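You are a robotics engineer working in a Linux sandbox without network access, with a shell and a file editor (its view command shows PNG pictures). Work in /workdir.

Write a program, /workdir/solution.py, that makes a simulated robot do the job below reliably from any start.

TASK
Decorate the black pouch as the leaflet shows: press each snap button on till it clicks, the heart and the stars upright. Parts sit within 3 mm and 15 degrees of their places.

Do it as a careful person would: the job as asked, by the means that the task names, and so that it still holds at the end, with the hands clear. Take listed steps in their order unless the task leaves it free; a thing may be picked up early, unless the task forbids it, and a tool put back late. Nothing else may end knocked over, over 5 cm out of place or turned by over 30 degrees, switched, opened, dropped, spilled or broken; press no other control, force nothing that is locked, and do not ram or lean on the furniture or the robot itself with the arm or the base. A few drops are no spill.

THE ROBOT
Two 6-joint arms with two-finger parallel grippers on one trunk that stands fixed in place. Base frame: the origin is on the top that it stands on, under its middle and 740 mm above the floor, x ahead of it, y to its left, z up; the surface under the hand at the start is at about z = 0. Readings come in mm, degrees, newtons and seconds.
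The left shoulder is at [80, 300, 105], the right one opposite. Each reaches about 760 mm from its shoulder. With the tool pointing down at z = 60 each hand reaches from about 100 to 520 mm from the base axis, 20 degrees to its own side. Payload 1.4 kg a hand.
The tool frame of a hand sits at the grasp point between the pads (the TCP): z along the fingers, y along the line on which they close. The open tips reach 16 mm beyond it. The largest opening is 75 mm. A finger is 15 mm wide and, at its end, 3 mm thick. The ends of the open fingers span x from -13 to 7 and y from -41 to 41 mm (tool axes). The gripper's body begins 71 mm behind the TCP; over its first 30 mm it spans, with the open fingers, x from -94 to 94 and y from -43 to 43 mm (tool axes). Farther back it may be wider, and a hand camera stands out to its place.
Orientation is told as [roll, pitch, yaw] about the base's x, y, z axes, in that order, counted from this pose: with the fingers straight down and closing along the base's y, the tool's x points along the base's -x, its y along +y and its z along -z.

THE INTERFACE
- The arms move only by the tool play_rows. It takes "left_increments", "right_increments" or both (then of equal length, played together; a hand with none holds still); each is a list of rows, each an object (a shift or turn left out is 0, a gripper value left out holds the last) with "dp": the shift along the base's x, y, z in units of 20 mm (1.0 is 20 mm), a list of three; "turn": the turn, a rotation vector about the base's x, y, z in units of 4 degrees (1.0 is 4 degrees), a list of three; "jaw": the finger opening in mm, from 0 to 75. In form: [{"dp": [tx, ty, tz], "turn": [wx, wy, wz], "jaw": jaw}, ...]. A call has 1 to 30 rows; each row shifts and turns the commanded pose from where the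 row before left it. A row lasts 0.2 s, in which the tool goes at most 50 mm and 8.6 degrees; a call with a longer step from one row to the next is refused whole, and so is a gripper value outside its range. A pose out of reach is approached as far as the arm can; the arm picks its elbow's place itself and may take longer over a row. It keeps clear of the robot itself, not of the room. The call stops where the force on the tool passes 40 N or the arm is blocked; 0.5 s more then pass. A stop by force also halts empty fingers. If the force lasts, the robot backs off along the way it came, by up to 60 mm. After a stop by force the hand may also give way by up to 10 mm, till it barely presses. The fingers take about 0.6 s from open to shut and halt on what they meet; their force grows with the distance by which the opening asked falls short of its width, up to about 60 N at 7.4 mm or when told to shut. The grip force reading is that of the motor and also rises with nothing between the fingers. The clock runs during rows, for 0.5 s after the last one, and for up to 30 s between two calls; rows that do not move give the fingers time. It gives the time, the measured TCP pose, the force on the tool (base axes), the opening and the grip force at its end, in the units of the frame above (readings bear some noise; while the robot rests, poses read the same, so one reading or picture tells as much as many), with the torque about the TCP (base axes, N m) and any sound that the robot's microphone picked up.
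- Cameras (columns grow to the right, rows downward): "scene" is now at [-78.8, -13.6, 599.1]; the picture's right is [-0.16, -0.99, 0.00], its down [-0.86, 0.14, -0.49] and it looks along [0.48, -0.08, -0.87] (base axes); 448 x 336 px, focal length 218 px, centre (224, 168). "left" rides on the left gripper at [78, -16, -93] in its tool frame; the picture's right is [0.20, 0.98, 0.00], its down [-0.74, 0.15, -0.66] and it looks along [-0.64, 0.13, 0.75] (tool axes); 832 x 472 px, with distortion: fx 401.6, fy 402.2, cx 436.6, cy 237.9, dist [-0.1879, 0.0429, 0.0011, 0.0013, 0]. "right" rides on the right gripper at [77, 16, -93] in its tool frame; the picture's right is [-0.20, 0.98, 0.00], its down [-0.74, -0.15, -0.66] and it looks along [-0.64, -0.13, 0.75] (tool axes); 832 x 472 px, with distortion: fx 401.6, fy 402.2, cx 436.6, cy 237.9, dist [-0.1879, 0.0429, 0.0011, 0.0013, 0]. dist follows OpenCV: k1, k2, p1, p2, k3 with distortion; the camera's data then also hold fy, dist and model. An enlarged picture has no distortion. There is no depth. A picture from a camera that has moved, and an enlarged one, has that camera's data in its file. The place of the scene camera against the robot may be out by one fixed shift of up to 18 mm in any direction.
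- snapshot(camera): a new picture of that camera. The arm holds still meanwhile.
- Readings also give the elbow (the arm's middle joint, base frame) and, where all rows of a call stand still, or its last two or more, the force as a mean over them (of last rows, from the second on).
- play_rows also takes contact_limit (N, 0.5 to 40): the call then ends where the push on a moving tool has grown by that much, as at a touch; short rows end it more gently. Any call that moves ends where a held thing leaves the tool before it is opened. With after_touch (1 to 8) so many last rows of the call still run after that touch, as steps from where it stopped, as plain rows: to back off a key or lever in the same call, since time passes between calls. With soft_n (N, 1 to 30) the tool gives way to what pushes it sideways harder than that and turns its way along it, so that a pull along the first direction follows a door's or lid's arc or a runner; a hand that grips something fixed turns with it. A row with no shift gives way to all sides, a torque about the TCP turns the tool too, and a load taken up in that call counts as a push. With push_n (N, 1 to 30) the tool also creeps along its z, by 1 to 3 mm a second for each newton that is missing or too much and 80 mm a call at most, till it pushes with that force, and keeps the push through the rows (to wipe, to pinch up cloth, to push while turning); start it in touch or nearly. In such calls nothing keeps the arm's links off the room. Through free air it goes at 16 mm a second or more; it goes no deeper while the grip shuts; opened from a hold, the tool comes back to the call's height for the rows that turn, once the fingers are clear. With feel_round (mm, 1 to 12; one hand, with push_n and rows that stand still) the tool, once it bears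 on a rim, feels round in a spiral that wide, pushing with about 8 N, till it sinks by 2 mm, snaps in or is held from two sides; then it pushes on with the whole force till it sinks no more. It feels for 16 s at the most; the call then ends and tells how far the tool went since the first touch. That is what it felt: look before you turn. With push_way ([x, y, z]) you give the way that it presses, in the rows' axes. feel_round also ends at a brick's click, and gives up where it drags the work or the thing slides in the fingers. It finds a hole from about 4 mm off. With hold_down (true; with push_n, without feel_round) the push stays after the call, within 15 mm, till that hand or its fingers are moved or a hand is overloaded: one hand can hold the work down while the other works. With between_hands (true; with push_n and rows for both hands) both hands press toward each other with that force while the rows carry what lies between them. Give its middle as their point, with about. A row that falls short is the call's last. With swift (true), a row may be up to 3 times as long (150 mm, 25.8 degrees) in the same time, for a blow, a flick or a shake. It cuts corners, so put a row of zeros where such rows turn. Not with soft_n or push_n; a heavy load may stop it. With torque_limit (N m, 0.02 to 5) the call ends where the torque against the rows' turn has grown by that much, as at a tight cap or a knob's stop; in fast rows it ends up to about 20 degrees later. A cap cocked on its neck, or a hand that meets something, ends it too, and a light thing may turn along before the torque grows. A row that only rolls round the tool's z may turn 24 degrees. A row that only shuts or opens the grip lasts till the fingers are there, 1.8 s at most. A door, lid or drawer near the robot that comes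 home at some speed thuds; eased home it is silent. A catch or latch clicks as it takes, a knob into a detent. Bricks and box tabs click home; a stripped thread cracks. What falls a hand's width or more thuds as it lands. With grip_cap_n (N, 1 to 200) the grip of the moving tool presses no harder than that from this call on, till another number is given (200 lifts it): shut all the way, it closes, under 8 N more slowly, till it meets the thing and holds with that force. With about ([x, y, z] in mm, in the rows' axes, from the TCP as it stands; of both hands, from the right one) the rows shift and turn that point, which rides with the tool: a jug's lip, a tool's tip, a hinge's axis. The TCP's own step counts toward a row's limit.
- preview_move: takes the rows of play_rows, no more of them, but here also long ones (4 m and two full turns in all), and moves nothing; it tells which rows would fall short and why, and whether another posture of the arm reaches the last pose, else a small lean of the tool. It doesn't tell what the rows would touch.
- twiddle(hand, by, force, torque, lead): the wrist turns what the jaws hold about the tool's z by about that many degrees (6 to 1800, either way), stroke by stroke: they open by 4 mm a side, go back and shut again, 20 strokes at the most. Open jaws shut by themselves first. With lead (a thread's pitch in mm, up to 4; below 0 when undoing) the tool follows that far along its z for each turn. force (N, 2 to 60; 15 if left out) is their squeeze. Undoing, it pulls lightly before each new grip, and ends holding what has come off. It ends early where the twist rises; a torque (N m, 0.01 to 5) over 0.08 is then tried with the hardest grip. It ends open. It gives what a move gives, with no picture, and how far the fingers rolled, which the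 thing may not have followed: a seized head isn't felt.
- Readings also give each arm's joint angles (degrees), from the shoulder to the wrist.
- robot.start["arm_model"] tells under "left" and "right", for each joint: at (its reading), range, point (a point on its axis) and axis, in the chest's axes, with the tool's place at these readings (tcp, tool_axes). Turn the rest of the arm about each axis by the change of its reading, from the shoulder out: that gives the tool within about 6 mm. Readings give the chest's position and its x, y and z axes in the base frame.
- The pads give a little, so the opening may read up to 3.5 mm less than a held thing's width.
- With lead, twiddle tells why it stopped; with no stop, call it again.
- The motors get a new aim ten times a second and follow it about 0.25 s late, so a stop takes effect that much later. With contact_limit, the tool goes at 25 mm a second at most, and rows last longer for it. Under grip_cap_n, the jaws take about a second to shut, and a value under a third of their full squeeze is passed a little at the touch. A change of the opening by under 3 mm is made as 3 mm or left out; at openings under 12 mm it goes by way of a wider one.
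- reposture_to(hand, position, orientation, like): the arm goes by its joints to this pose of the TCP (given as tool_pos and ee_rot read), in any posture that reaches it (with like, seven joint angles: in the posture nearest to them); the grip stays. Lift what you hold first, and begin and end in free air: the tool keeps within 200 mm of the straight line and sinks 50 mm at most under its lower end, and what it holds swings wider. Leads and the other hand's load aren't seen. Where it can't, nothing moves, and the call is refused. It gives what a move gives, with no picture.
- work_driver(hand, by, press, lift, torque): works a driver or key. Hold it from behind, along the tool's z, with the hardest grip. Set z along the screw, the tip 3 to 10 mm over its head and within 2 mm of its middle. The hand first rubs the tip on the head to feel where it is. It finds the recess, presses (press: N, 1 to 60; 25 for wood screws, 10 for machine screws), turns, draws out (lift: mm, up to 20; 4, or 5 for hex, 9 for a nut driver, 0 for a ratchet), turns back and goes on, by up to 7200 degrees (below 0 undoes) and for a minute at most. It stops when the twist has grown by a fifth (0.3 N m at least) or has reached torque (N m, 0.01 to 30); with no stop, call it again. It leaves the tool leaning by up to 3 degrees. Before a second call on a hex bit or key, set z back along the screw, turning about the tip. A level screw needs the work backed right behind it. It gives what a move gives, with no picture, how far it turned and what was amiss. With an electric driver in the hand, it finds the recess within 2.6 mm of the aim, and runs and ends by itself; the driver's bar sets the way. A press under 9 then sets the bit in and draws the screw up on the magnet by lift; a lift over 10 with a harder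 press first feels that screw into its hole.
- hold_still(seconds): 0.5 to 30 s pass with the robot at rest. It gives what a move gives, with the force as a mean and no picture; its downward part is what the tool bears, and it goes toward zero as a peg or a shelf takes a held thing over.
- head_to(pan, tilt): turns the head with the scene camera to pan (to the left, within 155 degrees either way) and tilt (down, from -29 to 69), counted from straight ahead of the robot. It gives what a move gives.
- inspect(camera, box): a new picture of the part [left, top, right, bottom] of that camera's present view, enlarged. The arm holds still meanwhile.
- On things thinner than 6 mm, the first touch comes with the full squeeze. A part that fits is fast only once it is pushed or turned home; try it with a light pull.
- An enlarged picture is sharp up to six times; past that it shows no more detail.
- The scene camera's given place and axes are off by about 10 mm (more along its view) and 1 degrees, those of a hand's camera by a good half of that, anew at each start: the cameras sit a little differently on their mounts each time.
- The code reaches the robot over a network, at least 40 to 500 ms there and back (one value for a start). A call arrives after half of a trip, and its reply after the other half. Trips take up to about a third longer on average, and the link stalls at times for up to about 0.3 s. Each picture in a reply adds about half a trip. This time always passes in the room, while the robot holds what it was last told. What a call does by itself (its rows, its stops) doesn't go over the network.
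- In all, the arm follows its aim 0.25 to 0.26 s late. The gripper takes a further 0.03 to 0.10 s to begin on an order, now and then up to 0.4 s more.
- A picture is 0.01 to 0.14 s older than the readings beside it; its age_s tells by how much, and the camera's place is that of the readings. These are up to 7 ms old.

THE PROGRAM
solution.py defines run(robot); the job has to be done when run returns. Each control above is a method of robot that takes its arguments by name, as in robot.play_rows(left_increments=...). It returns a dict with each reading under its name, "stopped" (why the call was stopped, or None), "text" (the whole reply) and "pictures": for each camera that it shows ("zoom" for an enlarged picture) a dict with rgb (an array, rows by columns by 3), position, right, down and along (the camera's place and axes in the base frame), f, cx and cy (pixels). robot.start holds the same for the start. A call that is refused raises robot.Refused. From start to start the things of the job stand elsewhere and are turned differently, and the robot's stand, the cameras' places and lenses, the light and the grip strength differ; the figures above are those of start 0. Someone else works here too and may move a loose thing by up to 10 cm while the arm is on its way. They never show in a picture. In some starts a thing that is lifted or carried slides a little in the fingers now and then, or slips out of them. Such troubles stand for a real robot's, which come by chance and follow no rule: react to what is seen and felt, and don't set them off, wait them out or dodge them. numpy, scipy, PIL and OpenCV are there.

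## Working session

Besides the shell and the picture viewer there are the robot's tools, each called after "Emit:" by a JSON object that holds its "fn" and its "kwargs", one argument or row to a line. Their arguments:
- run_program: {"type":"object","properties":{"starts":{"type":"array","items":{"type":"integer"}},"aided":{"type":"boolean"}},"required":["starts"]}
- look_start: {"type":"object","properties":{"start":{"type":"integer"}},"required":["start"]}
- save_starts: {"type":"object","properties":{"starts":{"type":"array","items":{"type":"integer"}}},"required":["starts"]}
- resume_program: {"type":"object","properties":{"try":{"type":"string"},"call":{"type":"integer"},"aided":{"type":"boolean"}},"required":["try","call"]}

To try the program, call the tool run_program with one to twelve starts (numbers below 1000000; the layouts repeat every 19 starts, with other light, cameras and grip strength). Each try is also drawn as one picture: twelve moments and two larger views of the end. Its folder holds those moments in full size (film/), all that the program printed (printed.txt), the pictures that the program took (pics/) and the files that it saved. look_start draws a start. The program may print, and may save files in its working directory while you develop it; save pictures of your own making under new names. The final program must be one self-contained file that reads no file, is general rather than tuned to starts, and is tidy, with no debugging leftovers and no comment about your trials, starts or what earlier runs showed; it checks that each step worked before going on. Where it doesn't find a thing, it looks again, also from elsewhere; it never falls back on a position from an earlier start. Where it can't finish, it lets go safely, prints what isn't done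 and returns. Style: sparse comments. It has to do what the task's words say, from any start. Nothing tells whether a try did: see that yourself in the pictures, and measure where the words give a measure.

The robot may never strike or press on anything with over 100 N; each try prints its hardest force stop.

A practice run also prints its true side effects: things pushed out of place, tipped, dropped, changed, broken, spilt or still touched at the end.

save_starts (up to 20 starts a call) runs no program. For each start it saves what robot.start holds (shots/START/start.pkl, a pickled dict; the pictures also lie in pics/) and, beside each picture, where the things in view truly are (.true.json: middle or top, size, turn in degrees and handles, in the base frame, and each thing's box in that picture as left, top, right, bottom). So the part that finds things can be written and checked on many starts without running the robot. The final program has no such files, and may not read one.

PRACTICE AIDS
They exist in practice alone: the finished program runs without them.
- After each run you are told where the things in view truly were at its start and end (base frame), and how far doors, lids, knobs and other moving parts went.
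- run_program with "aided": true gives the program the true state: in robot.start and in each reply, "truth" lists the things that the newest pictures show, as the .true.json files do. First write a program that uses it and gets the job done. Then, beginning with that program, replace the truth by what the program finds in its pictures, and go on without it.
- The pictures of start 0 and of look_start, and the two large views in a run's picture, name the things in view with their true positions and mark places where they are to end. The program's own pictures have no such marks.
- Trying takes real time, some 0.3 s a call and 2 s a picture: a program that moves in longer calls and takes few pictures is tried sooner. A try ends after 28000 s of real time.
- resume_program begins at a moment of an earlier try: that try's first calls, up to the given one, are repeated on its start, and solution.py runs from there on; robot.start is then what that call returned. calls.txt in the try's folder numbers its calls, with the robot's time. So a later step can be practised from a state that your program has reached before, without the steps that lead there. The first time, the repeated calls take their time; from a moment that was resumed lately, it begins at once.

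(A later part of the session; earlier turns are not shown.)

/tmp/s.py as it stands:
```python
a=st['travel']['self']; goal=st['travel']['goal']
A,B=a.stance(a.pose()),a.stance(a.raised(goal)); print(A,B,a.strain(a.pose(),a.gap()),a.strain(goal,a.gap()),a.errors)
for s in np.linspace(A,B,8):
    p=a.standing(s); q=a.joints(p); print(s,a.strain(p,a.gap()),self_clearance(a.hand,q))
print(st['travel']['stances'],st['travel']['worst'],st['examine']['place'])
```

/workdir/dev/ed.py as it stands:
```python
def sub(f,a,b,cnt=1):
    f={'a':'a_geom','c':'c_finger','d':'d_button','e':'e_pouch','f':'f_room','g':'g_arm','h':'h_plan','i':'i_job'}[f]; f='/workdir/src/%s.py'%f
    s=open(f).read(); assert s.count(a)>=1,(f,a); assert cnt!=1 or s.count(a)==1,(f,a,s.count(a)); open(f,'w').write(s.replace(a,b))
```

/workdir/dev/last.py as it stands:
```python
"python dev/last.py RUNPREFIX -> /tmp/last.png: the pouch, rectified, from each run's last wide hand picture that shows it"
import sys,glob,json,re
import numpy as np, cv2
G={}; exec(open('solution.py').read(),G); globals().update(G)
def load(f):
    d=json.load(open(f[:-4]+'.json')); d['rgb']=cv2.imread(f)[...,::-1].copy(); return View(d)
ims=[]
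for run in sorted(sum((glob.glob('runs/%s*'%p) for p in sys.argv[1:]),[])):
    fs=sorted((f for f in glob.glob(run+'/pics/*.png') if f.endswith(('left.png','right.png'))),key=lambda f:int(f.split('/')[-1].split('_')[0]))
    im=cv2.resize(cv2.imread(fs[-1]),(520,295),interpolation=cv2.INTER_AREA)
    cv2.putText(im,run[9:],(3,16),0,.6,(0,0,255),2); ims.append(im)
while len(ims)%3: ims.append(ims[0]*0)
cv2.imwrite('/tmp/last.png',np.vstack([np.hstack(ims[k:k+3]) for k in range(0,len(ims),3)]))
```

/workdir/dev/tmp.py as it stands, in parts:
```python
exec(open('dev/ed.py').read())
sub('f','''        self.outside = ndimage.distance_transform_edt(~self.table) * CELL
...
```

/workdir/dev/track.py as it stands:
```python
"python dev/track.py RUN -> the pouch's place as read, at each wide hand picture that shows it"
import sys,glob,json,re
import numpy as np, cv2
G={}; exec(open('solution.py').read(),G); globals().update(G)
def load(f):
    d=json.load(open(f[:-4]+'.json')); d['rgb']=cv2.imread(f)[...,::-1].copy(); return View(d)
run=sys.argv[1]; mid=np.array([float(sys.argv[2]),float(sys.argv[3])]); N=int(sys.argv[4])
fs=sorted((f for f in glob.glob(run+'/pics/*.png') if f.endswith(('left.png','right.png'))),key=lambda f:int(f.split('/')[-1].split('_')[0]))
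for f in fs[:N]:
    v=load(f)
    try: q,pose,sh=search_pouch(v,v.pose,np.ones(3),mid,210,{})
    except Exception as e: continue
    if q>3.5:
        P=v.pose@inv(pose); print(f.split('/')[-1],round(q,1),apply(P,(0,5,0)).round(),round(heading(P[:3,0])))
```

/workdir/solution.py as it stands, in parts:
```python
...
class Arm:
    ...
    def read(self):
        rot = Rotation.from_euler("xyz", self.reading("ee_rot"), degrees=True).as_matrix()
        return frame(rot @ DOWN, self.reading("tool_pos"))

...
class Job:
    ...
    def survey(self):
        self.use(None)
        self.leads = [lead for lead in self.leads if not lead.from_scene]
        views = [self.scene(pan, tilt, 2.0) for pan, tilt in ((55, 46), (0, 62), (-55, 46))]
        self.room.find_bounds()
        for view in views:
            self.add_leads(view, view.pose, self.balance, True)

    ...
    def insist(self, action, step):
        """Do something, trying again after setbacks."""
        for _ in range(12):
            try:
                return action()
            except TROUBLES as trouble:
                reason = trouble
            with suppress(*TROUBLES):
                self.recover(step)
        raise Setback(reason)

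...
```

View /tmp/m.png

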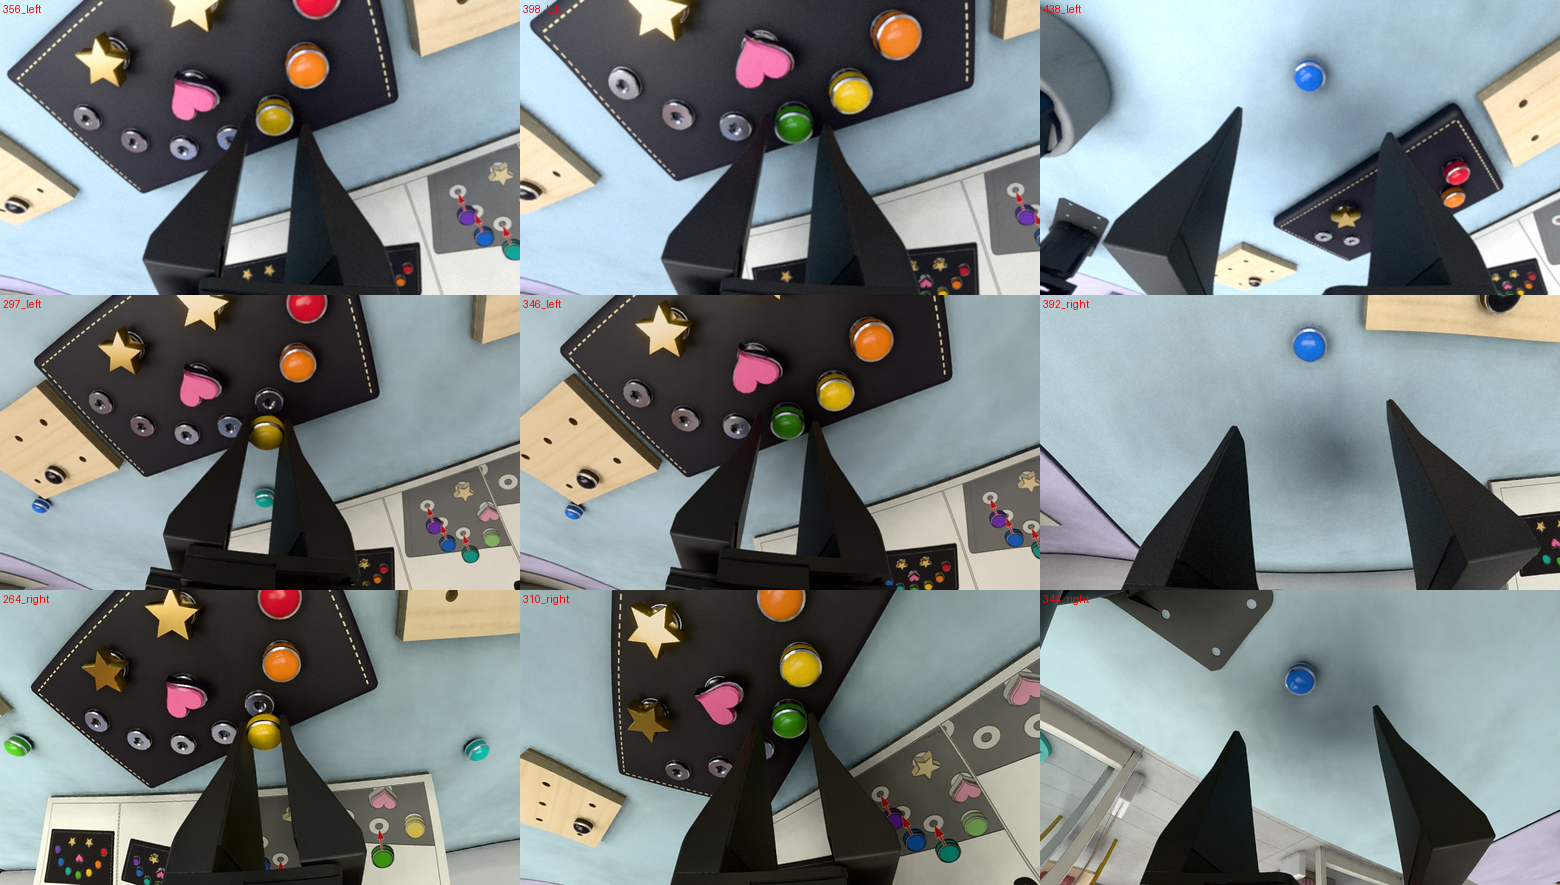

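View /tmp/z.png

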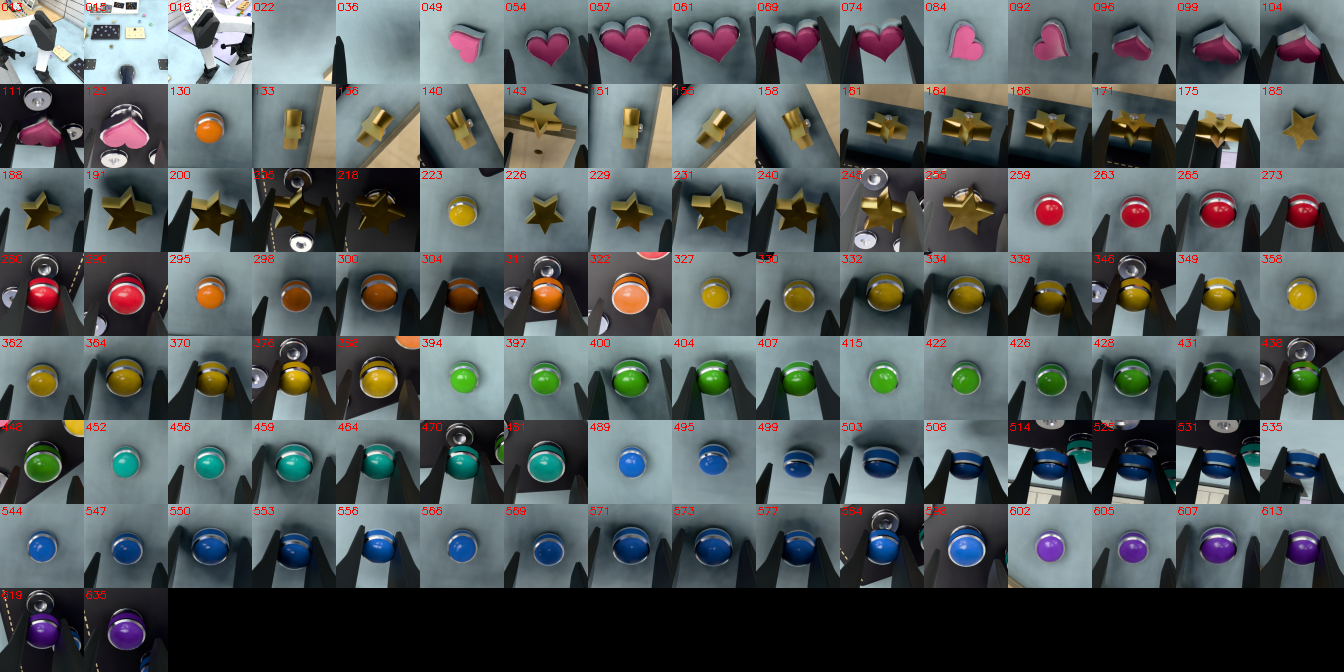

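```bash
cd /workdir; cat > /tmp/p.py <<'EOF'
exec(open('dev/ed.py').read())
sub('i',"((55, 46), (0, 62), (-55, 46))","((55, 46), (-55, 46), (0, 62))")
sub('i',"""                reason = trouble
""","""                reason = trouble
                print(f"Setback: {reason}.")
""")
EOF
python /tmp/p.py; python dev/build.py; cp solution.py dev/final_v12.py
```

```text
undefined place in top
2187 lines
```

Emit:
{"fn": "run_program", "kwargs": {
  "starts": [112,113,114,115,116,117,118,119,120,121,122,123]
}}

```text
start 112: the program ran to its end; ended at 159 s after 97 calls; force stops 0; side effects: none; picture: runs/042_start112/film.png
truly, at the start (base frame, mm): leather pouch middle [315.0, -95.0, 7.0], turned -45.0 degrees; round snap button middle [86.0, -82.0, 8.0], turned 136.0 degrees; star snap button middle [247.0, 193.0, 6.0], turned -81.0 degrees; round snap button middle [253.0, 52.0, 8.0], turned 67.0 degrees; round snap button middle [101.0, 162.0, 8.0], turned -99.0 degrees; round snap button middle [410.0, -38.0, 8.0], turned -108.0 degrees; round snap button middle [297.0, -289.0, 8.0], turned 73.0 degrees; round snap button middle [448.0, -89.0, 8.0], turned 19.0 degrees; heart snap button middle [419.0, -343.0, 7.0], turned -4.0 degrees; star snap button middle [467.0, -146.0, 6.0], turned -156.0 degrees; round snap button middle [559.0, -224.0, 8.0], turned -28.0 degrees; button board middle [463.0, -258.0, 6.0], turned -45.0 degrees; spare snap button middle [479.0, -242.0, 17.0], turned -45.0 degrees; spare snap button middle [137.0, 100.0, 17.0], turned -45.0 degrees; button board middle [152.0, 53.0, 6.0], turned -45.0 degrees; leaflet middle [532.0, 57.0, 133.0], turned -38.0 degrees
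truly, at the end (base frame, mm): leather pouch middle [315.0, -96.0, 7.0], turned -45.0 degrees; round snap button middle [86.0, -82.0, 8.0], turned 136.0 degrees; star snap button middle [271.0, -102.0, 21.0], turned -117.0 degrees; round snap button middle [253.0, 52.0, 8.0], turned 67.0 degrees; round snap button middle [101.0, 162.0, 8.0], turned -99.0 degrees; round snap button middle [297.0, -289.0, 8.0], turned 73.0 degrees; heart snap button middle [316.0, -95.0, 22.0], turned -46.0 degrees; button board middle [152.0, 53.0, 6.0], turned -45.0 degrees; spare snap button middle [137.0, 100.0, 17.0], turned -45.0 degrees; button board middle [463.0, -258.0, 6.0], turned -45.0 degrees; leaflet middle [532.0, 57.0, 133.0], turned -38.0 degrees
Setback: there is no clear way for the left arm.
Setback: there is no clear way for the left arm.
Setback: there is no clear way for the left arm.
Setback: there is no clear way for the left arm.
Setback: there is no clear way for the left arm.
Setback: there is no clear way for the left arm.
Setback: there is no clear way for the left arm.
Setback: there is no clear way for the left arm.
Setback: there is no clear way for the left arm.
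Setback: there is no clear way for the left arm.
Setback: there is no clear way for the left arm.
Setback: there is no clear way for the left arm.
Stopped: there is no clear way for the left arm.
Setback: there is no clear way for the left arm.
Setback: there is no clear way for the left arm.
Setback: there is no clear way for the left arm.
Setback: there is no clear way for the left arm.
Setback: there is no clear way for the left arm.
Setback: there is no clear way for the left arm.
Setback: there is no clear way for the left arm.
Setback: there is no clear way for the left arm.
Setback: there is no clear way for the left arm.
Setback: there is no clear way for the left arm.
Setback: there is no clear way for the left arm.
Setback: there is no clear way for the left arm.
Not done: the star button is not on.
Not done: the red button is not on.
Not done: the orange button is not on.
Not done: the yellow button is not on.
Not done: the green button is not on.
Not done: the teal button is not on.
Not done: the blue button is not on.
Not done: the purple button is not on.

start 113: the program ran to its end; ended at 621 s after 399 calls; force stops 0; side effects: none; picture: runs/042_start113/film.png
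truly, at the start (base frame, mm): leather pouch middle [262.0, -156.0, 7.0], turned -77.0 degrees; round snap button middle [157.0, 42.0, 8.0], turned 95.0 degrees; star snap button middle [59.0, 64.0, 6.0], turned -80.0 degrees; round snap button middle [152.0, 0.0, 8.0], turned -95.0 degrees; round snap button middle [155.0, 101.0, 8.0], turned -164.0 degrees; round snap button middle [420.0, -49.0, 8.0], turned 61.0 degrees; round snap button middle [379.0, -186.0, 8.0], turned -121.0 degrees; round snap button middle [409.0, -303.0, 8.0], turned 161.0 degrees; star snap button middle [393.0, -450.0, 6.0], turned -33.0 degrees; round snap button middle [84.0, -447.0, 8.0], turned -125.0 degrees; spare snap button middle [318.0, -360.0, 17.0], turned -90.0 degrees; button board middle [295.0, -360.0, 6.0], turned -90.0 degrees; button board middle [295.0, 80.0, 6.0], turned -90.0 degrees; leaflet middle [568.0, -52.0, 133.0], turned -86.0 degrees; suede tassel middle [649.0, -470.0, 305.0], turned -96.0 degrees; suede tassel middle [649.0, -560.0, 305.0], turned -91.0 degrees
truly, at the end (base frame, mm): leather pouch middle [262.0, -157.0, 7.0], turned -77.0 degrees; round snap button middle [304.0, -181.0, 23.0], turned 72.0 degrees; star snap button middle [235.0, -192.0, 21.0], turned -78.0 degrees; round snap button middle [231.0, -87.0, 23.0], turned -136.0 degrees; round snap button middle [264.0, -234.0, 23.0], turned 157.0 degrees; round snap button middle [289.0, -117.0, 23.0], turned -87.0 degrees; round snap button middle [263.0, -95.0, 23.0], turned -70.0 degrees; round snap button middle [290.0, -212.0, 23.0], turned -133.0 degrees; heart snap button middle [264.0, -157.0, 22.0], turned -77.0 degrees; star snap button middle [220.0, -137.0, 21.0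], turned 67.0 degrees; round snap button middle [304.0, -148.0, 23.0], turned -130.0 degrees; button board middle [295.0, -360.0, 6.0], turned -90.0 degrees; spare snap button middle [318.0, -360.0, 17.0], turned -90.0 degrees
All ten buttons snapped in.

start 114: the program ran to its end; ended at 791 s after 347 calls; force stops 0; side effects: none; picture: runs/042_start114/film.png
truly, at the start (base frame, mm): leather pouch middle [305.0, -140.0, 7.0], turned -90.0 degrees; round snap button middle [158.0, -61.0, 8.0], turned -96.0 degrees; round snap button middle [361.0, 221.0, 8.0], turned -23.0 degrees; round snap button middle [132.0, 99.0, 8.0], turned -82.0 degrees; round snap button middle [391.0, -320.0, 8.0], turned -21.0 degrees; round snap button middle [301.0, -464.0, 8.0], turned 30.0 degrees; heart snap button middle [422.0, -219.0, 7.0], turned 46.0 degrees; star snap button middle [434.0, -395.0, 6.0], turned 123.0 degrees; round snap button middle [191.0, -157.0, 8.0], turned 96.0 degrees; spare snap button middle [318.0, -360.0, 17.0], turned -90.0 degrees; button board middle [295.0, -360.0, 6.0], turned -90.0 degrees; leaflet middle [584.0, -135.0, 133.0], turned -91.0 degrees; button board middle [295.0, 80.0, 6.0], turned -90.0 degrees; suede tassel middle [649.0, -470.0, 305.0], turned -96.0 degrees; suede tassel middle [649.0, -560.0, 305.0], turned -91.0 degrees; pompom keyring middle [649.0, 560.0, 309.0], turned -84.0 degrees
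truly, at the end (base frame, mm): leather pouch middle [305.0, -140.0, 7.0], turned -90.0 degrees; round snap button middle [158.0, -61.0, 8.0], turned -96.0 degrees; star snap button middle [426.0, -17.0, 6.0], turned -126.0 degrees; round snap button middle [132.0, 99.0, 8.0], turned -82.0 degrees; round snap button middle [391.0, -320.0, 8.0], turned -21.0 degrees; heart snap button middle [386.0, -105.0, 12.0], turned 119.0 degrees; star snap button middle [434.0, -395.0, 6.0], turned 123.0 degrees; round snap button middle [191.0, -157.0, 8.0], turned 96.0 degrees; button board middle [295.0, -360.0, 6.0], turned -90.0 degrees
Setback: the right arm stopped: stopped in row 15 (right hand): the held thing left the tool; the commanded pose is now the measured one.
Setback: the right hand has met something.
Setback: no hand can get at the heart button.
Setback: the heart button isn't where it was.
Setback: the heart button isn't where it was.
Setback: the heart button isn't where it was.
Setback: no hand can get at the heart button.
Setback: the heart button isn't where it was.
Setback: the heart button doesn't lie as it did.
Setback: the heart button doesn't lie as it did.
Setback: the heart button isn't where it was.
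Setback: the heart button isn't where it was.
Stopped: the heart button isn't where it was.
Not done: the heart button is not on.
Not done: the star button is not on.
Not done: the star button is not on.
Not done: the red button is not on.
Not done: the orange button is not on.
Not done: the yellow button is not on.
Not done: the green button is not on.
Not done: the teal button is not on.
Not done: the blue button is not on.
Not done: the purple button is not on.

start 115: the program ran to its end; ended at 608 s after 393 calls; force stops 0; side effects: none; picture: runs/042_start115/film.png
truly, at the start (base frame, mm): leather pouch middle [338.0, 126.0, 7.0], turned -178.0 degrees; round snap button middle [167.0, 286.0, 8.0], turned 18.0 degrees; star snap button middle [464.0, 343.0, 6.0], turned 117.0 degrees; round snap button middle [177.0, -27.0, 8.0], turned -173.0 degrees; round snap button middle [178.0, -242.0, 8.0], turned 53.0 degrees; round snap button middle [416.0, -251.0, 8.0], turned -63.0 degrees; heart snap button middle [186.0, -121.0, 7.0], turned -93.0 degrees; star snap button middle [410.0, -92.0, 6.0], turned 109.0 degrees; spare snap button middle [318.0, 324.0, 17.0], turned -90.0 degrees; button board middle [295.0, 280.0, 6.0], turned -90.0 degrees; button board middle [295.0, -160.0, 6.0], turned -90.0 degrees; suede tassel middle [649.0, -270.0, 305.0], turned -96.0 degrees; suede tassel middle [649.0, -360.0, 305.0], turned -91.0 degrees; suede tassel middle [649.0, -450.0, 305.0], turned -86.0 degrees; leaflet middle [586.0, -1.0, 133.0], turned -88.0 degrees; scrap tray middle [215.0, -665.0, 11.0], turned -90.0 degrees
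truly, at the end (base frame, mm): leather pouch middle [341.0, 127.0, 7.0], turned -178.0 degrees; star snap button middle [313.0, 159.0, 21.0], turned -179.0 degrees; round snap button middle [416.0, 143.0, 23.0], turned 10.0 degrees; round snap button middle [266.0, 139.0, 23.0], turned -65.0 degrees; round snap button middle [375.0, 92.0, 23.0], turned -153.0 degrees; round snap button middle [402.0, 113.0, 23.0], turned 41.0 degrees; round snap button middle [282.0, 110.0, 23.0], turned -5.0 degrees; heart snap button middle [342.0, 125.0, 22.0], turned -179.0 degrees; star snap button middle [367.0, 162.0, 21.0], turned 111.0 degrees; round snap button middle [343.0, 84.0, 23.0], turned 34.0 degrees; scrap tray middle [215.0, -665.0, 11.0], turned -90.0 degrees; button board middle [295.0, 280.0, 6.0], turned -90.0 degrees
All ten buttons snapped in.

start 116: the program ran to its end; ended at 582 s after 397 calls; force stops 0; side effects: none; picture: runs/042_start116/film.png
truly, at the start (base frame, mm): leather pouch middle [255.0, 210.0, 7.0], turned -90.0 degrees; round snap button middle [119.0, 223.0, 8.0], turned -94.0 degrees; star snap button middle [105.0, 458.0, 6.0], turned 108.0 degrees; round snap button middle [360.0, 456.0, 8.0], turned -10.0 degrees; round snap button middle [337.0, 362.0, 8.0], turned 116.0 degrees; round snap button middle [260.0, 539.0, 8.0], turned -6.0 degrees; round snap button middle [350.0, -108.0, 8.0], turned -175.0 degrees; round snap button middle [337.0, -4.0, 8.0], turned 17.0 degrees; heart snap button middle [154.0, 15.0, 7.0], turned 6.0 degrees; star snap button middle [143.0, -77.0, 6.0], turned -124.0 degrees; round snap button middle [115.0, 145.0, 8.0], turned 79.0 degrees; leaflet middle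 [520.0, 243.0, 133.0], turned -89.0 degrees; button board middle [245.0, 430.0, 6.0], turned -90.0 degrees; suede tassel middle [599.0, -210.0, 305.0], turned -91.0 degrees; suede tassel middle [599.0, -120.0, 305.0], turned -96.0 degrees; spare snap button middle [268.0, -10.0, 17.0], turned -90.0 degrees
truly, at the end (base frame, mm): leather pouch middle [256.0, 210.0, 7.0], turned -90.0 degrees; round snap button middle [291.0, 177.0, 23.0], turned -152.0 degrees; star snap button middle [222.0, 238.0, 21.0], turned -91.0 degrees; round snap button middle [242.0, 285.0, 23.0], turned -65.0 degrees; round snap button middle [241.0, 134.0, 23.0], turned 61.0 degrees; round snap button middle [292.0, 242.0, 23.0], turned -97.0 degrees; round snap button middle [271.0, 269.0, 23.0], turned -121.0 degrees; round snap button middle [271.0, 150.0, 23.0], turned 69.0 degrees; heart snap button middle [258.0, 210.0, 22.0], turned -91.0 degrees; star snap button middle [222.0, 182.0, 21.0], turned -91.0 degrees; round snap button middle [299.0, 209.0, 23.0], turned 96.0 degrees; scrap tray middle [165.0, -515.0, 11.0], turned -90.0 degrees; button board middle [245.0, 430.0, 6.0], turned -90.0 degrees; spare snap button middle [268.0, 474.0, 17.0], turned -90.0 degrees
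All ten buttons snapped in.

start 117: the program ran to its end; ended at 649 s after 436 calls; force stops 0; side effects: none; picture: runs/042_start117/film.png
truly, at the start (base frame, mm): leather pouch middle [275.0, 86.0, 7.0], turned 92.0 degrees; round snap button middle [165.0, 152.0, 8.0], turned -20.0 degrees; star snap button middle [272.0, 406.0, 6.0], turned 136.0 degrees; round snap button middle [208.0, 290.0, 8.0], turned -145.0 degrees; round snap button middle [291.0, -55.0, 8.0], turned 101.0 degrees; round snap button middle [426.0, 319.0, 8.0], turned 16.0 degrees; round snap button middle [395.0, -123.0, 8.0], turned 180.0 degrees; round snap button middle [110.0, -171.0, 8.0], turned 87.0 degrees; heart snap button middle [409.0, -229.0, 7.0], turned -153.0 degrees; star snap button middle [193.0, -241.0, 6.0], turned -90.0 degrees; spare snap button middle [318.0, 324.0, 17.0], turned -90.0 degrees; button board middle [295.0, 280.0, 6.0], turned -90.0 degrees; spare snap button middle [318.0, -160.0, 17.0], turned -90.0 degrees; button board middle [295.0, -160.0, 6.0], turned -90.0 degrees; suede tassel middle [649.0, -270.0, 305.0], turned -96.0 degrees; suede tassel middle [649.0, -360.0, 305.0], turned -91.0 degrees
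truly, at the end (base frame, mm): leather pouch middle [273.0, 86.0, 7.0], turned 93.0 degrees; round snap button middle [235.0, 117.0, 23.0], turned 1.0 degrees; star snap button middle [307.0, 59.0, 21.0], turned 92.0 degrees; round snap button middle [291.0, 11.0, 23.0], turned -177.0 degrees; round snap button middle [284.0, 162.0, 23.0], turned 177.0 degrees; round snap button middle [238.0, 51.0, 23.0], turned -35.0 degrees; round snap button middle [260.0, 25.0, 23.0], turned 109.0 degrees; round snap button middle [255.0, 145.0, 23.0], turned -143.0 degrees; heart snap button middle [271.0, 86.0, 22.0], turned 86.0 degrees; star snap button middle [307.0, 115.0, 21.0], turned -122.0 degrees; round snap button middle [230.0, 84.0, 23.0], turned -159.0 degrees; button board middle [295.0, 280.0, 6.0], turned -90.0 degrees; spare snap button middle [318.0, 324.0, 17.0], turned -90.0 degrees
All ten buttons snapped in.

start 118: the program ran to its end; ended at 603 s after 412 calls; force stops 0; side effects: none; picture: runs/042_start118/film.png
truly, at the start (base frame, mm): leather pouch middle [305.0, 160.0, 7.0], turned -90.0 degrees; star snap button middle [423.0, 239.0, 6.0], turned 178.0 degrees; round snap button middle [392.0, 400.0, 8.0], turned 75.0 degrees; round snap button middle [414.0, 295.0, 8.0], turned 15.0 degrees; round snap button middle [196.0, 23.0, 8.0], turned -85.0 degrees; round snap button middle [141.0, 178.0, 8.0], turned 83.0 degrees; heart snap button middle [417.0, 0.0, 7.0], turned -157.0 degrees; star snap button middle [105.0, 103.0, 6.0], turned 44.0 degrees; round snap button middle [207.0, -97.0, 8.0], turned 82.0 degrees; button board middle [295.0, 380.0, 6.0], turned -90.0 degrees; spare snap button middle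 [318.0, 424.0, 17.0], turned -90.0 degrees; leaflet middle [566.0, 135.0, 133.0], turned -94.0 degrees; button board middle [295.0, -60.0, 6.0], turned -90.0 degrees; suede tassel middle [649.0, -260.0, 305.0], turned -91.0 degrees; suede tassel middle [649.0, -170.0, 305.0], turned -96.0 degrees; scrap tray middle [215.0, -565.0, 11.0], turned -90.0 degrees
truly, at the end (base frame, mm): leather pouch middle [307.0, 159.0, 7.0], turned -90.0 degrees; round snap button middle [343.0, 126.0, 23.0], turned -103.0 degrees; star snap button middle [271.0, 130.0, 21.0], turned 125.0 degrees; round snap button middle [293.0, 83.0, 23.0], turned -17.0 degrees; round snap button middle [343.0, 192.0, 23.0], turned -94.0 degrees; round snap button middle [322.0, 218.0, 23.0], turned -32.0 degrees; round snap button middle [323.0, 99.0, 23.0], turned 136.0 degrees; heart snap button middle [309.0, 159.0, 22.0], turned -90.0 degrees; star snap button middle [273.0, 188.0, 21.0], turned -19.0 degrees; round snap button middle [350.0, 159.0, 23.0], turned 153.0 degrees; scrap tray middle [215.0, -565.0, 11.0], turned -90.0 degrees; button board middle [295.0, 380.0, 6.0], turned -90.0 degrees
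Setback: the star button doesn't lie as it did.
All ten buttons snapped in.

start 119: the program ran to its end; ended at 590 s after 391 calls; force stops 0; side effects: none; picture: runs/042_start119/film.png
truly, at the start (base frame, mm): leather pouch middle [305.0, -40.0, 7.0], turned -90.0 degrees; round snap button middle [180.0, 17.0, 8.0], turned 18.0 degrees; star snap button middle [411.0, -7.0, 6.0], turned 50.0 degrees; round snap button middle [411.0, -58.0, 8.0], turned 132.0 degrees; round snap button middle [210.0, 279.0, 8.0], turned 152.0 degrees; round snap button middle [81.0, 111.0, 8.0], turned 132.0 degrees; round snap button middle [416.0, -150.0, 8.0], turned 22.0 degrees; round snap button middle [209.0, -152.0, 8.0], turned 116.0 degrees; heart snap button middle [423.0, -228.0, 7.0], turned 61.0 degrees; star snap button middle [83.0, -134.0, 6.0], turned 127.0 degrees; round snap button middle [161.0, -33.0, 8.0], turned -36.0 degrees; spare snap button middle [318.0, -260.0, 17.0], turned -90.0 degrees; spare snap button middle [318.0, 224.0, 17.0], turned -90.0 degrees; button board middle [295.0, -260.0, 6.0], turned -90.0 degrees; button board middle [295.0, 180.0, 6.0], turned -90.0 degrees; leaflet middle [567.0, -14.0, 133.0], turned -90.0 degrees
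truly, at the end (base frame, mm): leather pouch middle [307.0, -41.0, 7.0], turned -90.0 degrees; round snap button middle [342.0, -74.0, 23.0], turned -16.0 degrees; star snap button middle [272.0, -12.0, 21.0], turned -18.0 degrees; round snap button middle [292.0, 34.0, 23.0], turned 60.0 degrees; round snap button middle [292.0, -117.0, 23.0], turned -45.0 degrees; round snap button middle [342.0, -8.0, 23.0], turned 171.0 degrees; round snap button middle [322.0, 19.0, 23.0], turned -50.0 degrees; round snap button middle [322.0, -101.0, 23.0], turned 100.0 degrees; heart snap button middle [308.0, -41.0, 22.0], turned -91.0 degrees; star snap button middle [272.0, -70.0, 21.0], turned -160.0 degrees; round snap button middle [350.0, -41.0, 23.0], turned -89.0 degrees; button board middle [295.0, -260.0, 6.0], turned -90.0 degrees; spare snap button middle [318.0, -260.0, 17.0], turned -90.0 degrees; spare snap button middle [318.0, 224.0, 17.0], turned -90.0 degrees
All ten buttons snapped in.

start 120: the program ran to its end; ended at 708 s after 404 calls; force stops 0; side effects: none; picture: runs/042_start120/film.png
truly, at the start (base frame, mm): leather pouch middle [346.0, 88.0, 7.0], turned -95.0 degrees; round snap button middle [149.0, 209.0, 8.0], turned -162.0 degrees; star snap button middle [387.0, 399.0, 6.0], turned 74.0 degrees; round snap button middle [401.0, 307.0, 8.0], turned 105.0 degrees; round snap button middle [170.0, -71.0, 8.0], turned -4.0 degrees; round snap button middle [122.0, -18.0, 8.0], turned 62.0 degrees; heart snap button middle [463.0, -141.0, 7.0], turned 111.0 degrees; star snap button middle [201.0, 183.0, 6.0], turned 153.0 degrees; round snap button middle [216.0, -116.0, 8.0], turned -45.0 degrees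; spare snap button middle [318.0, 374.0, 17.0], turned -90.0 degrees; button board middle [295.0, 330.0, 6.0], turned -90.0 degrees; leaflet middle [557.0, 131.0, 133.0], turned -95.0 degrees; spare snap button middle [318.0, -110.0, 17.0], turned -90.0 degrees; button board middle [295.0, -110.0, 6.0], turned -90.0 degrees; suede tassel middle [649.0, -310.0, 305.0], turned -91.0 degrees; suede tassel middle [649.0, -220.0, 305.0], turned -96.0 degrees
truly, at the end (base frame, mm): leather pouch middle [352.0, 89.0, 7.0], turned -96.0 degrees; round snap button middle [384.0, 53.0, 23.0], turned 118.0 degrees; star snap button middle [313.0, 66.0, 21.0], turned 48.0 degrees; round snap button middle [345.0, 166.0, 23.0], turned 103.0 degrees; round snap button middle [329.0, 16.0, 23.0], turned -137.0 degrees; round snap button middle [391.0, 118.0, 23.0], turned 61.0 degrees; round snap button middle [373.0, 147.0, 23.0], turned 43.0 degrees; round snap button middle [360.0, 28.0, 23.0], turned 145.0 degrees; heart snap button middle [353.0, 89.0, 22.0], turned -97.0 degrees; star snap button middle [319.0, 122.0, 21.0], turned 47.0 degrees; round snap button middle [394.0, 85.0, 23.0], turned -33.0 degrees; button board middle [295.0, 330.0, 6.0], turned -90.0 degrees; spare snap button middle [318.0, 374.0, 17.0], turned -90.0 degrees
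All ten buttons snapped in.

start 121: the program ran to its end; ended at 736 s after 496 calls; force stops 0; side effects: none; picture: runs/042_start121/film.png
truly, at the start (base frame, mm): leather pouch middle [305.0, 160.0, 7.0], turned -90.0 degrees; round snap button middle [376.0, 304.0, 8.0], turned 40.0 degrees; round snap button middle [407.0, 109.0, 8.0], turned 107.0 degrees; round snap button middle [444.0, 242.0, 8.0], turned -115.0 degrees; round snap button middle [407.0, -103.0, 8.0], turned 111.0 degrees; heart snap button middle [473.0, -142.0, 7.0], turned 113.0 degrees; star snap button middle [182.0, 109.0, 6.0], turned -131.0 degrees; round snap button middle [375.0, -190.0, 8.0], turned 114.0 degrees; button board middle [287.0, 381.0, 6.0], turned -86.0 degrees; spare snap button middle [306.0, 426.0, 17.0], turned -86.0 degrees; leaflet middle [587.0, 115.0, 133.0], turned -90.0 degrees; button board middle [295.0, -60.0, 6.0], turned -90.0 degrees; suede tassel middle [649.0, -260.0, 305.0], turned -91.0 degrees; suede tassel middle [649.0, -350.0, 305.0], turned -86.0 degrees; suede tassel middle [649.0, -170.0, 305.0], turned -96.0 degrees; scrap tray middle [215.0, -565.0, 11.0], turned -90.0 degrees
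truly, at the end (base frame, mm): leather pouch middle [276.0, 155.0, 7.0], turned -91.0 degrees; round snap button middle [311.0, 121.0, 23.0], turned 20.0 degrees; star snap button middle [241.0, 129.0, 21.0], turned -18.0 degrees; round snap button middle [263.0, 230.0, 23.0], turned -122.0 degrees; round snap button middle [260.0, 80.0, 23.0], turned -121.0 degrees; round snap button middle [312.0, 187.0, 23.0], turned 143.0 degrees; round snap button middle [292.0, 214.0, 23.0], turned -43.0 degrees; round snap button middle [290.0, 95.0, 23.0], turned 163.0 degrees; heart snap button middle [278.0, 155.0, 22.0], turned -91.0 degrees; star snap button middle [242.0, 182.0, 21.0], turned -162.0 degrees; round snap button middle [319.0, 154.0, 23.0], turned 129.0 degrees; scrap tray middle [215.0, -565.0, 11.0], turned -90.0 degrees; button board middle [287.0, 381.0, 6.0], turned -86.0 degrees; spare snap button middle [306.0, 426.0, 17.0], turned -86.0 degrees; bead bar middle [235.0, -765.0, 70.0], turned -90.0 degrees
All ten buttons snapped in.

start 122: the program ran to its end; ended at 634 s after 404 calls; force stops 0; side effects: none; picture: runs/042_start122/film.png
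truly, at the start (base frame, mm): leather pouch middle [305.0, 60.0, 7.0], turned -90.0 degrees; round snap button middle [324.0, 442.0, 8.0], turned 111.0 degrees; star snap button middle [402.0, -81.0, 6.0], turned -61.0 degrees; round snap button middle [400.0, 219.0, 8.0], turned -68.0 degrees; round snap button middle [62.0, 163.0, 8.0], turned -108.0 degrees; round snap button middle [183.0, -15.0, 8.0], turned -113.0 degrees; round snap button middle [388.0, -224.0, 8.0], turned -64.0 degrees; round snap button middle [150.0, 132.0, 8.0], turned 85.0 degrees; heart snap button middle [135.0, -10.0, 7.0], turned -166.0 degrees; star snap button middle [402.0, 57.0, 6.0], turned -72.0 degrees; round snap button middle [228.0, -129.0, 8.0], turned -170.0 degrees; spare snap button middle [318.0, 324.0, 17.0], turned -90.0 degrees; button board middle [295.0, 280.0, 6.0], turned -90.0 degrees; leaflet middle [547.0, 192.0, 133.0], turned -89.0 degrees; spare snap button middle [318.0, -160.0, 17.0], turned -90.0 degrees; button board middle [295.0, -160.0, 6.0], turned -90.0 degrees
truly, at the end (base frame, mm): leather pouch middle [306.0, 62.0, 7.0], turned -90.0 degrees; round snap button middle [342.0, 29.0, 23.0], turned 57.0 degrees; star snap button middle [273.0, 90.0, 21.0], turned -91.0 degrees; round snap button middle [292.0, 137.0, 23.0], turned 22.0 degrees; round snap button middle [291.0, -13.0, 23.0], turned -180.0 degrees; round snap button middle [321.0, 2.0, 23.0], turned 107.0 degrees; heart snap button middle [308.0, 62.0, 22.0], turned -92.0 degrees; star snap button middle [271.0, 35.0, 21.0], turned -18.0 degrees; button board middle [295.0, 280.0, 6.0], turned -90.0 degrees; spare snap button middle [318.0, 324.0, 17.0], turned -90.0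 degrees
Setback: the held button snapped in before or after the push.
Setback: the left arm fell short of a pose.
All ten buttons snapped in.

start 123: the program ran to its end; ended at 579 s after 370 calls; force stops 0; side effects: none; picture: runs/042_start123/film.png
truly, at the start (base frame, mm): leather pouch middle [305.0, 60.0, 7.0], turned -90.0 degrees; star snap button middle [396.0, 228.0, 6.0], turned -25.0 degrees; round snap button middle [139.0, 136.0, 8.0], turned 41.0 degrees; round snap button middle [69.0, 148.0, 8.0], turned 43.0 degrees; round snap button middle [398.0, 183.0, 8.0], turned -7.0 degrees; round snap button middle [422.0, -60.0, 8.0], turned -22.0 degrees; round snap button middle [352.0, -261.0, 8.0], turned 120.0 degrees; heart snap button middle [183.0, -126.0, 7.0], turned 14.0 degrees; star snap button middle [397.0, -126.0, 6.0], turned 57.0 degrees; round snap button middle [174.0, -23.0, 8.0], turned 29.0 degrees; spare snap button middle [318.0, 324.0, 17.0], turned -90.0 degrees; button board middle [295.0, 280.0, 6.0], turned -90.0 degrees; button board middle [295.0, -160.0, 6.0], turned -90.0 degrees; leaflet middle [572.0, 129.0, 133.0], turned -88.0 degrees; suede tassel middle [649.0, -270.0, 305.0], turned -96.0 degrees; suede tassel middle [649.0, -360.0, 305.0], turned -91.0 degrees
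truly, at the end (base frame, mm): leather pouch middle [307.0, 60.0, 7.0], turned -90.0 degrees; round snap button middle [343.0, 26.0, 23.0], turned -148.0 degrees; star snap button middle [272.0, 33.0, 21.0], turned -19.0 degrees; round snap button middle [293.0, 135.0, 23.0], turned 76.0 degrees; round snap button middle [292.0, -16.0, 23.0], turned 132.0 degrees; round snap button middle [322.0, 0.0, 23.0], turned -133.0 degrees; heart snap button middle [309.0, 60.0, 22.0], turned -90.0 degrees; star snap button middle [271.0, 89.0, 21.0], turned 54.0 degrees; round snap button middle [350.0, 59.0, 23.0], turned 46.0 degrees; button board middle [295.0, 280.0, 6.0], turned -90.0 degrees; spare snap button middle [318.0, 324.0, 17.0], turned -90.0 degrees
All ten buttons snapped in.
```

```bash
cd /workdir
python dev/build.py e12; cat dev/e12.py; cat dev/replay.py; cat dev/rep.py
```

```text
undefined place in top
2237 lines
TROUBLES=(Exception,)
_run=run
def run(robot):
    robot=Spy(robot)
    try: _run(robot)
    finally:
        dump(); print('setbacks',[(k['step'],k['text'][-70:]) for n,k,r in LOG if n=='note:setback'][:12])
"replay a run offline with its own solution.py; on the n-th call or a Setback matching text, drop into a snippet"
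import sys,pickle
run,snippet=sys.argv[1],sys.argv[2]
src=open(run+'/solution.py').read()
G={'__name__':'x'}; exec(compile(src,run+'/solution.py','exec'),G)
L=[e for e in pickle.load(open(run+'/log.pkl','rb')) if not e[0].startswith('note')]
class Done(BaseException): pass
class Fake:
    Refused=type('Refused',(Exception,),{}); start=L[0][2]; n=0
    def __getattr__(s,name):
        def f(**k):
            Fake.n+=1
            if Fake.n>=len(L) or Fake.n==G.get('STOP_AT'): hook(); raise Done()
            assert L[Fake.n][0]==name,(Fake.n,name,L[Fake.n][0])
            if 'refused' in L[Fake.n][2]: raise Fake.Refused(L[Fake.n][2]['refused'])
            return dict(L[Fake.n][2])
        return f
def hook():
    f=sys._getframe(1); st={}
    while f:
        st.setdefault(f.f_code.co_name,f.f_locals); f=f.f_back
    print(Fake.n,list(st)); G['st']=st; G['L']=L; G['TROUBLES']=(G['Setback'],); exec(open(snippet).read() if snippet.endswith('.py') else snippet,G)
G['dump']=lambda:None
when=sys.argv[3]
if when.isdigit(): G['STOP_AT']=int(when)
else:
    def init(s,*a):
        Exception.__init__(s,*a)
        if when in str(a[0]) and Fake.n>=int(sys.argv[4] if len(sys.argv)>4 else 0): hook(); raise Done()
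    G['Setback'].__init__=init
try: G['run'](Fake())
except Done: pass
exec(open('dev/lib.py').read())
L=pickle.load(open(sys.argv[1]+'/log.pkl','rb')); a,b=(int(sys.argv[2]),int(sys.argv[3])) if len(sys.argv)>2 else (0,9999); n=0; only=sys.argv[4].split(',') if len(sys.argv)>4 else None
f=lambda x,d=1:np.array2string(np.round(np.asarray(x,float),d),separator=' ',max_line_width=300,formatter={'float_kind':lambda v:'%g'%(v+0)})
truth=[]
for name,k,r in L[1:]:
    if not name.startswith('note'):
        n+=1; truth=r.get('truth') or truth
        if a<=n<=b and (r.get('stopped') or 'out of reach' in r.get('text','')): print(n,'STOP',r['stopped'])
        continue
    t=name[5:]
    if not a<=n<=b or (only and t not in only): continue
    if t=='fingers': print(n,t,k['h'],round(k['share'],2))
    elif t=='pouch': print(n,t,k['h'][0],round(k['q'],1),f(twist(k['cam']@inv(k['pose']))))
    elif t=='measure': print(n,t,k['h'][0],k['kind'],round(k['q'],2),k['pose'] is not None and (f((k['cam']@k['pose'])[:3,3]),round(lean_of(k['cam']@k['pose']))))
    elif t=='grasp': print(n,t,k['h'][0],round(k['cost'],1),'tilt',round(angle(k['grasp'][:3,2],-UP)),'q',f(joints_for(k['h'],k['button']@k['grasp']),0))
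    elif t=='fit': print(n,t,round(k['q'],2),'d',f((inv(k['fingers'][0])@k['pose']-inv(k['fingers'][0])@k['prior'])[:3,3]),f(turn_of(inv(k['fingers'][0])@k['pose']@inv(k['prior'])@k['fingers'][0])),'at',f(apply(inv(k['fingers'][0])@k['pose'],(0,0,7.5))),'gap',k['fingers'][1])
    elif t=='shut': print(n,t,f(k['miss']),k['gap'])
    elif t=='aimed': print(n,t,f(k['miss'][:3,3],2))
    elif t=='attempt': print(n,t,round(k['deeper'],1))
    elif t=='push': print(n,t,k['force'],round(k['z'],1),f(k['F'],0),'SNAP' if 'snap' in k['text'] else '')
    elif t=='touch': print(n,t,f(twist(k['stud'])),round(k['deeper'],1))
    elif t=='relay': print(n,t,k['kind'],k['h'][0],'cost',round(k['cost'],1),'lean',round(k['lean']),'->',round(lean_of(k['button'])),f(k['button'][:3,3],0))
    elif t=='setback': print(n,t,k['step'],k['text'][-200:])
    elif t=='topple': print(n,t,k['h'][0],round(k['cost'],1),f(k['button'][:3,3]),f(k['button'][:3,2],2))
    elif t=='snapped': print(n,t,k['step'])
    elif t=='confirm': print(n,t,k['kind'],k['button'] is not None and f(twist(inv(k['seat'])@k['button'])))
    elif t=='seat': print(n,t,{a:(round(b,1) if isinstance(b,float) else b) for a,b in k.items()})
```

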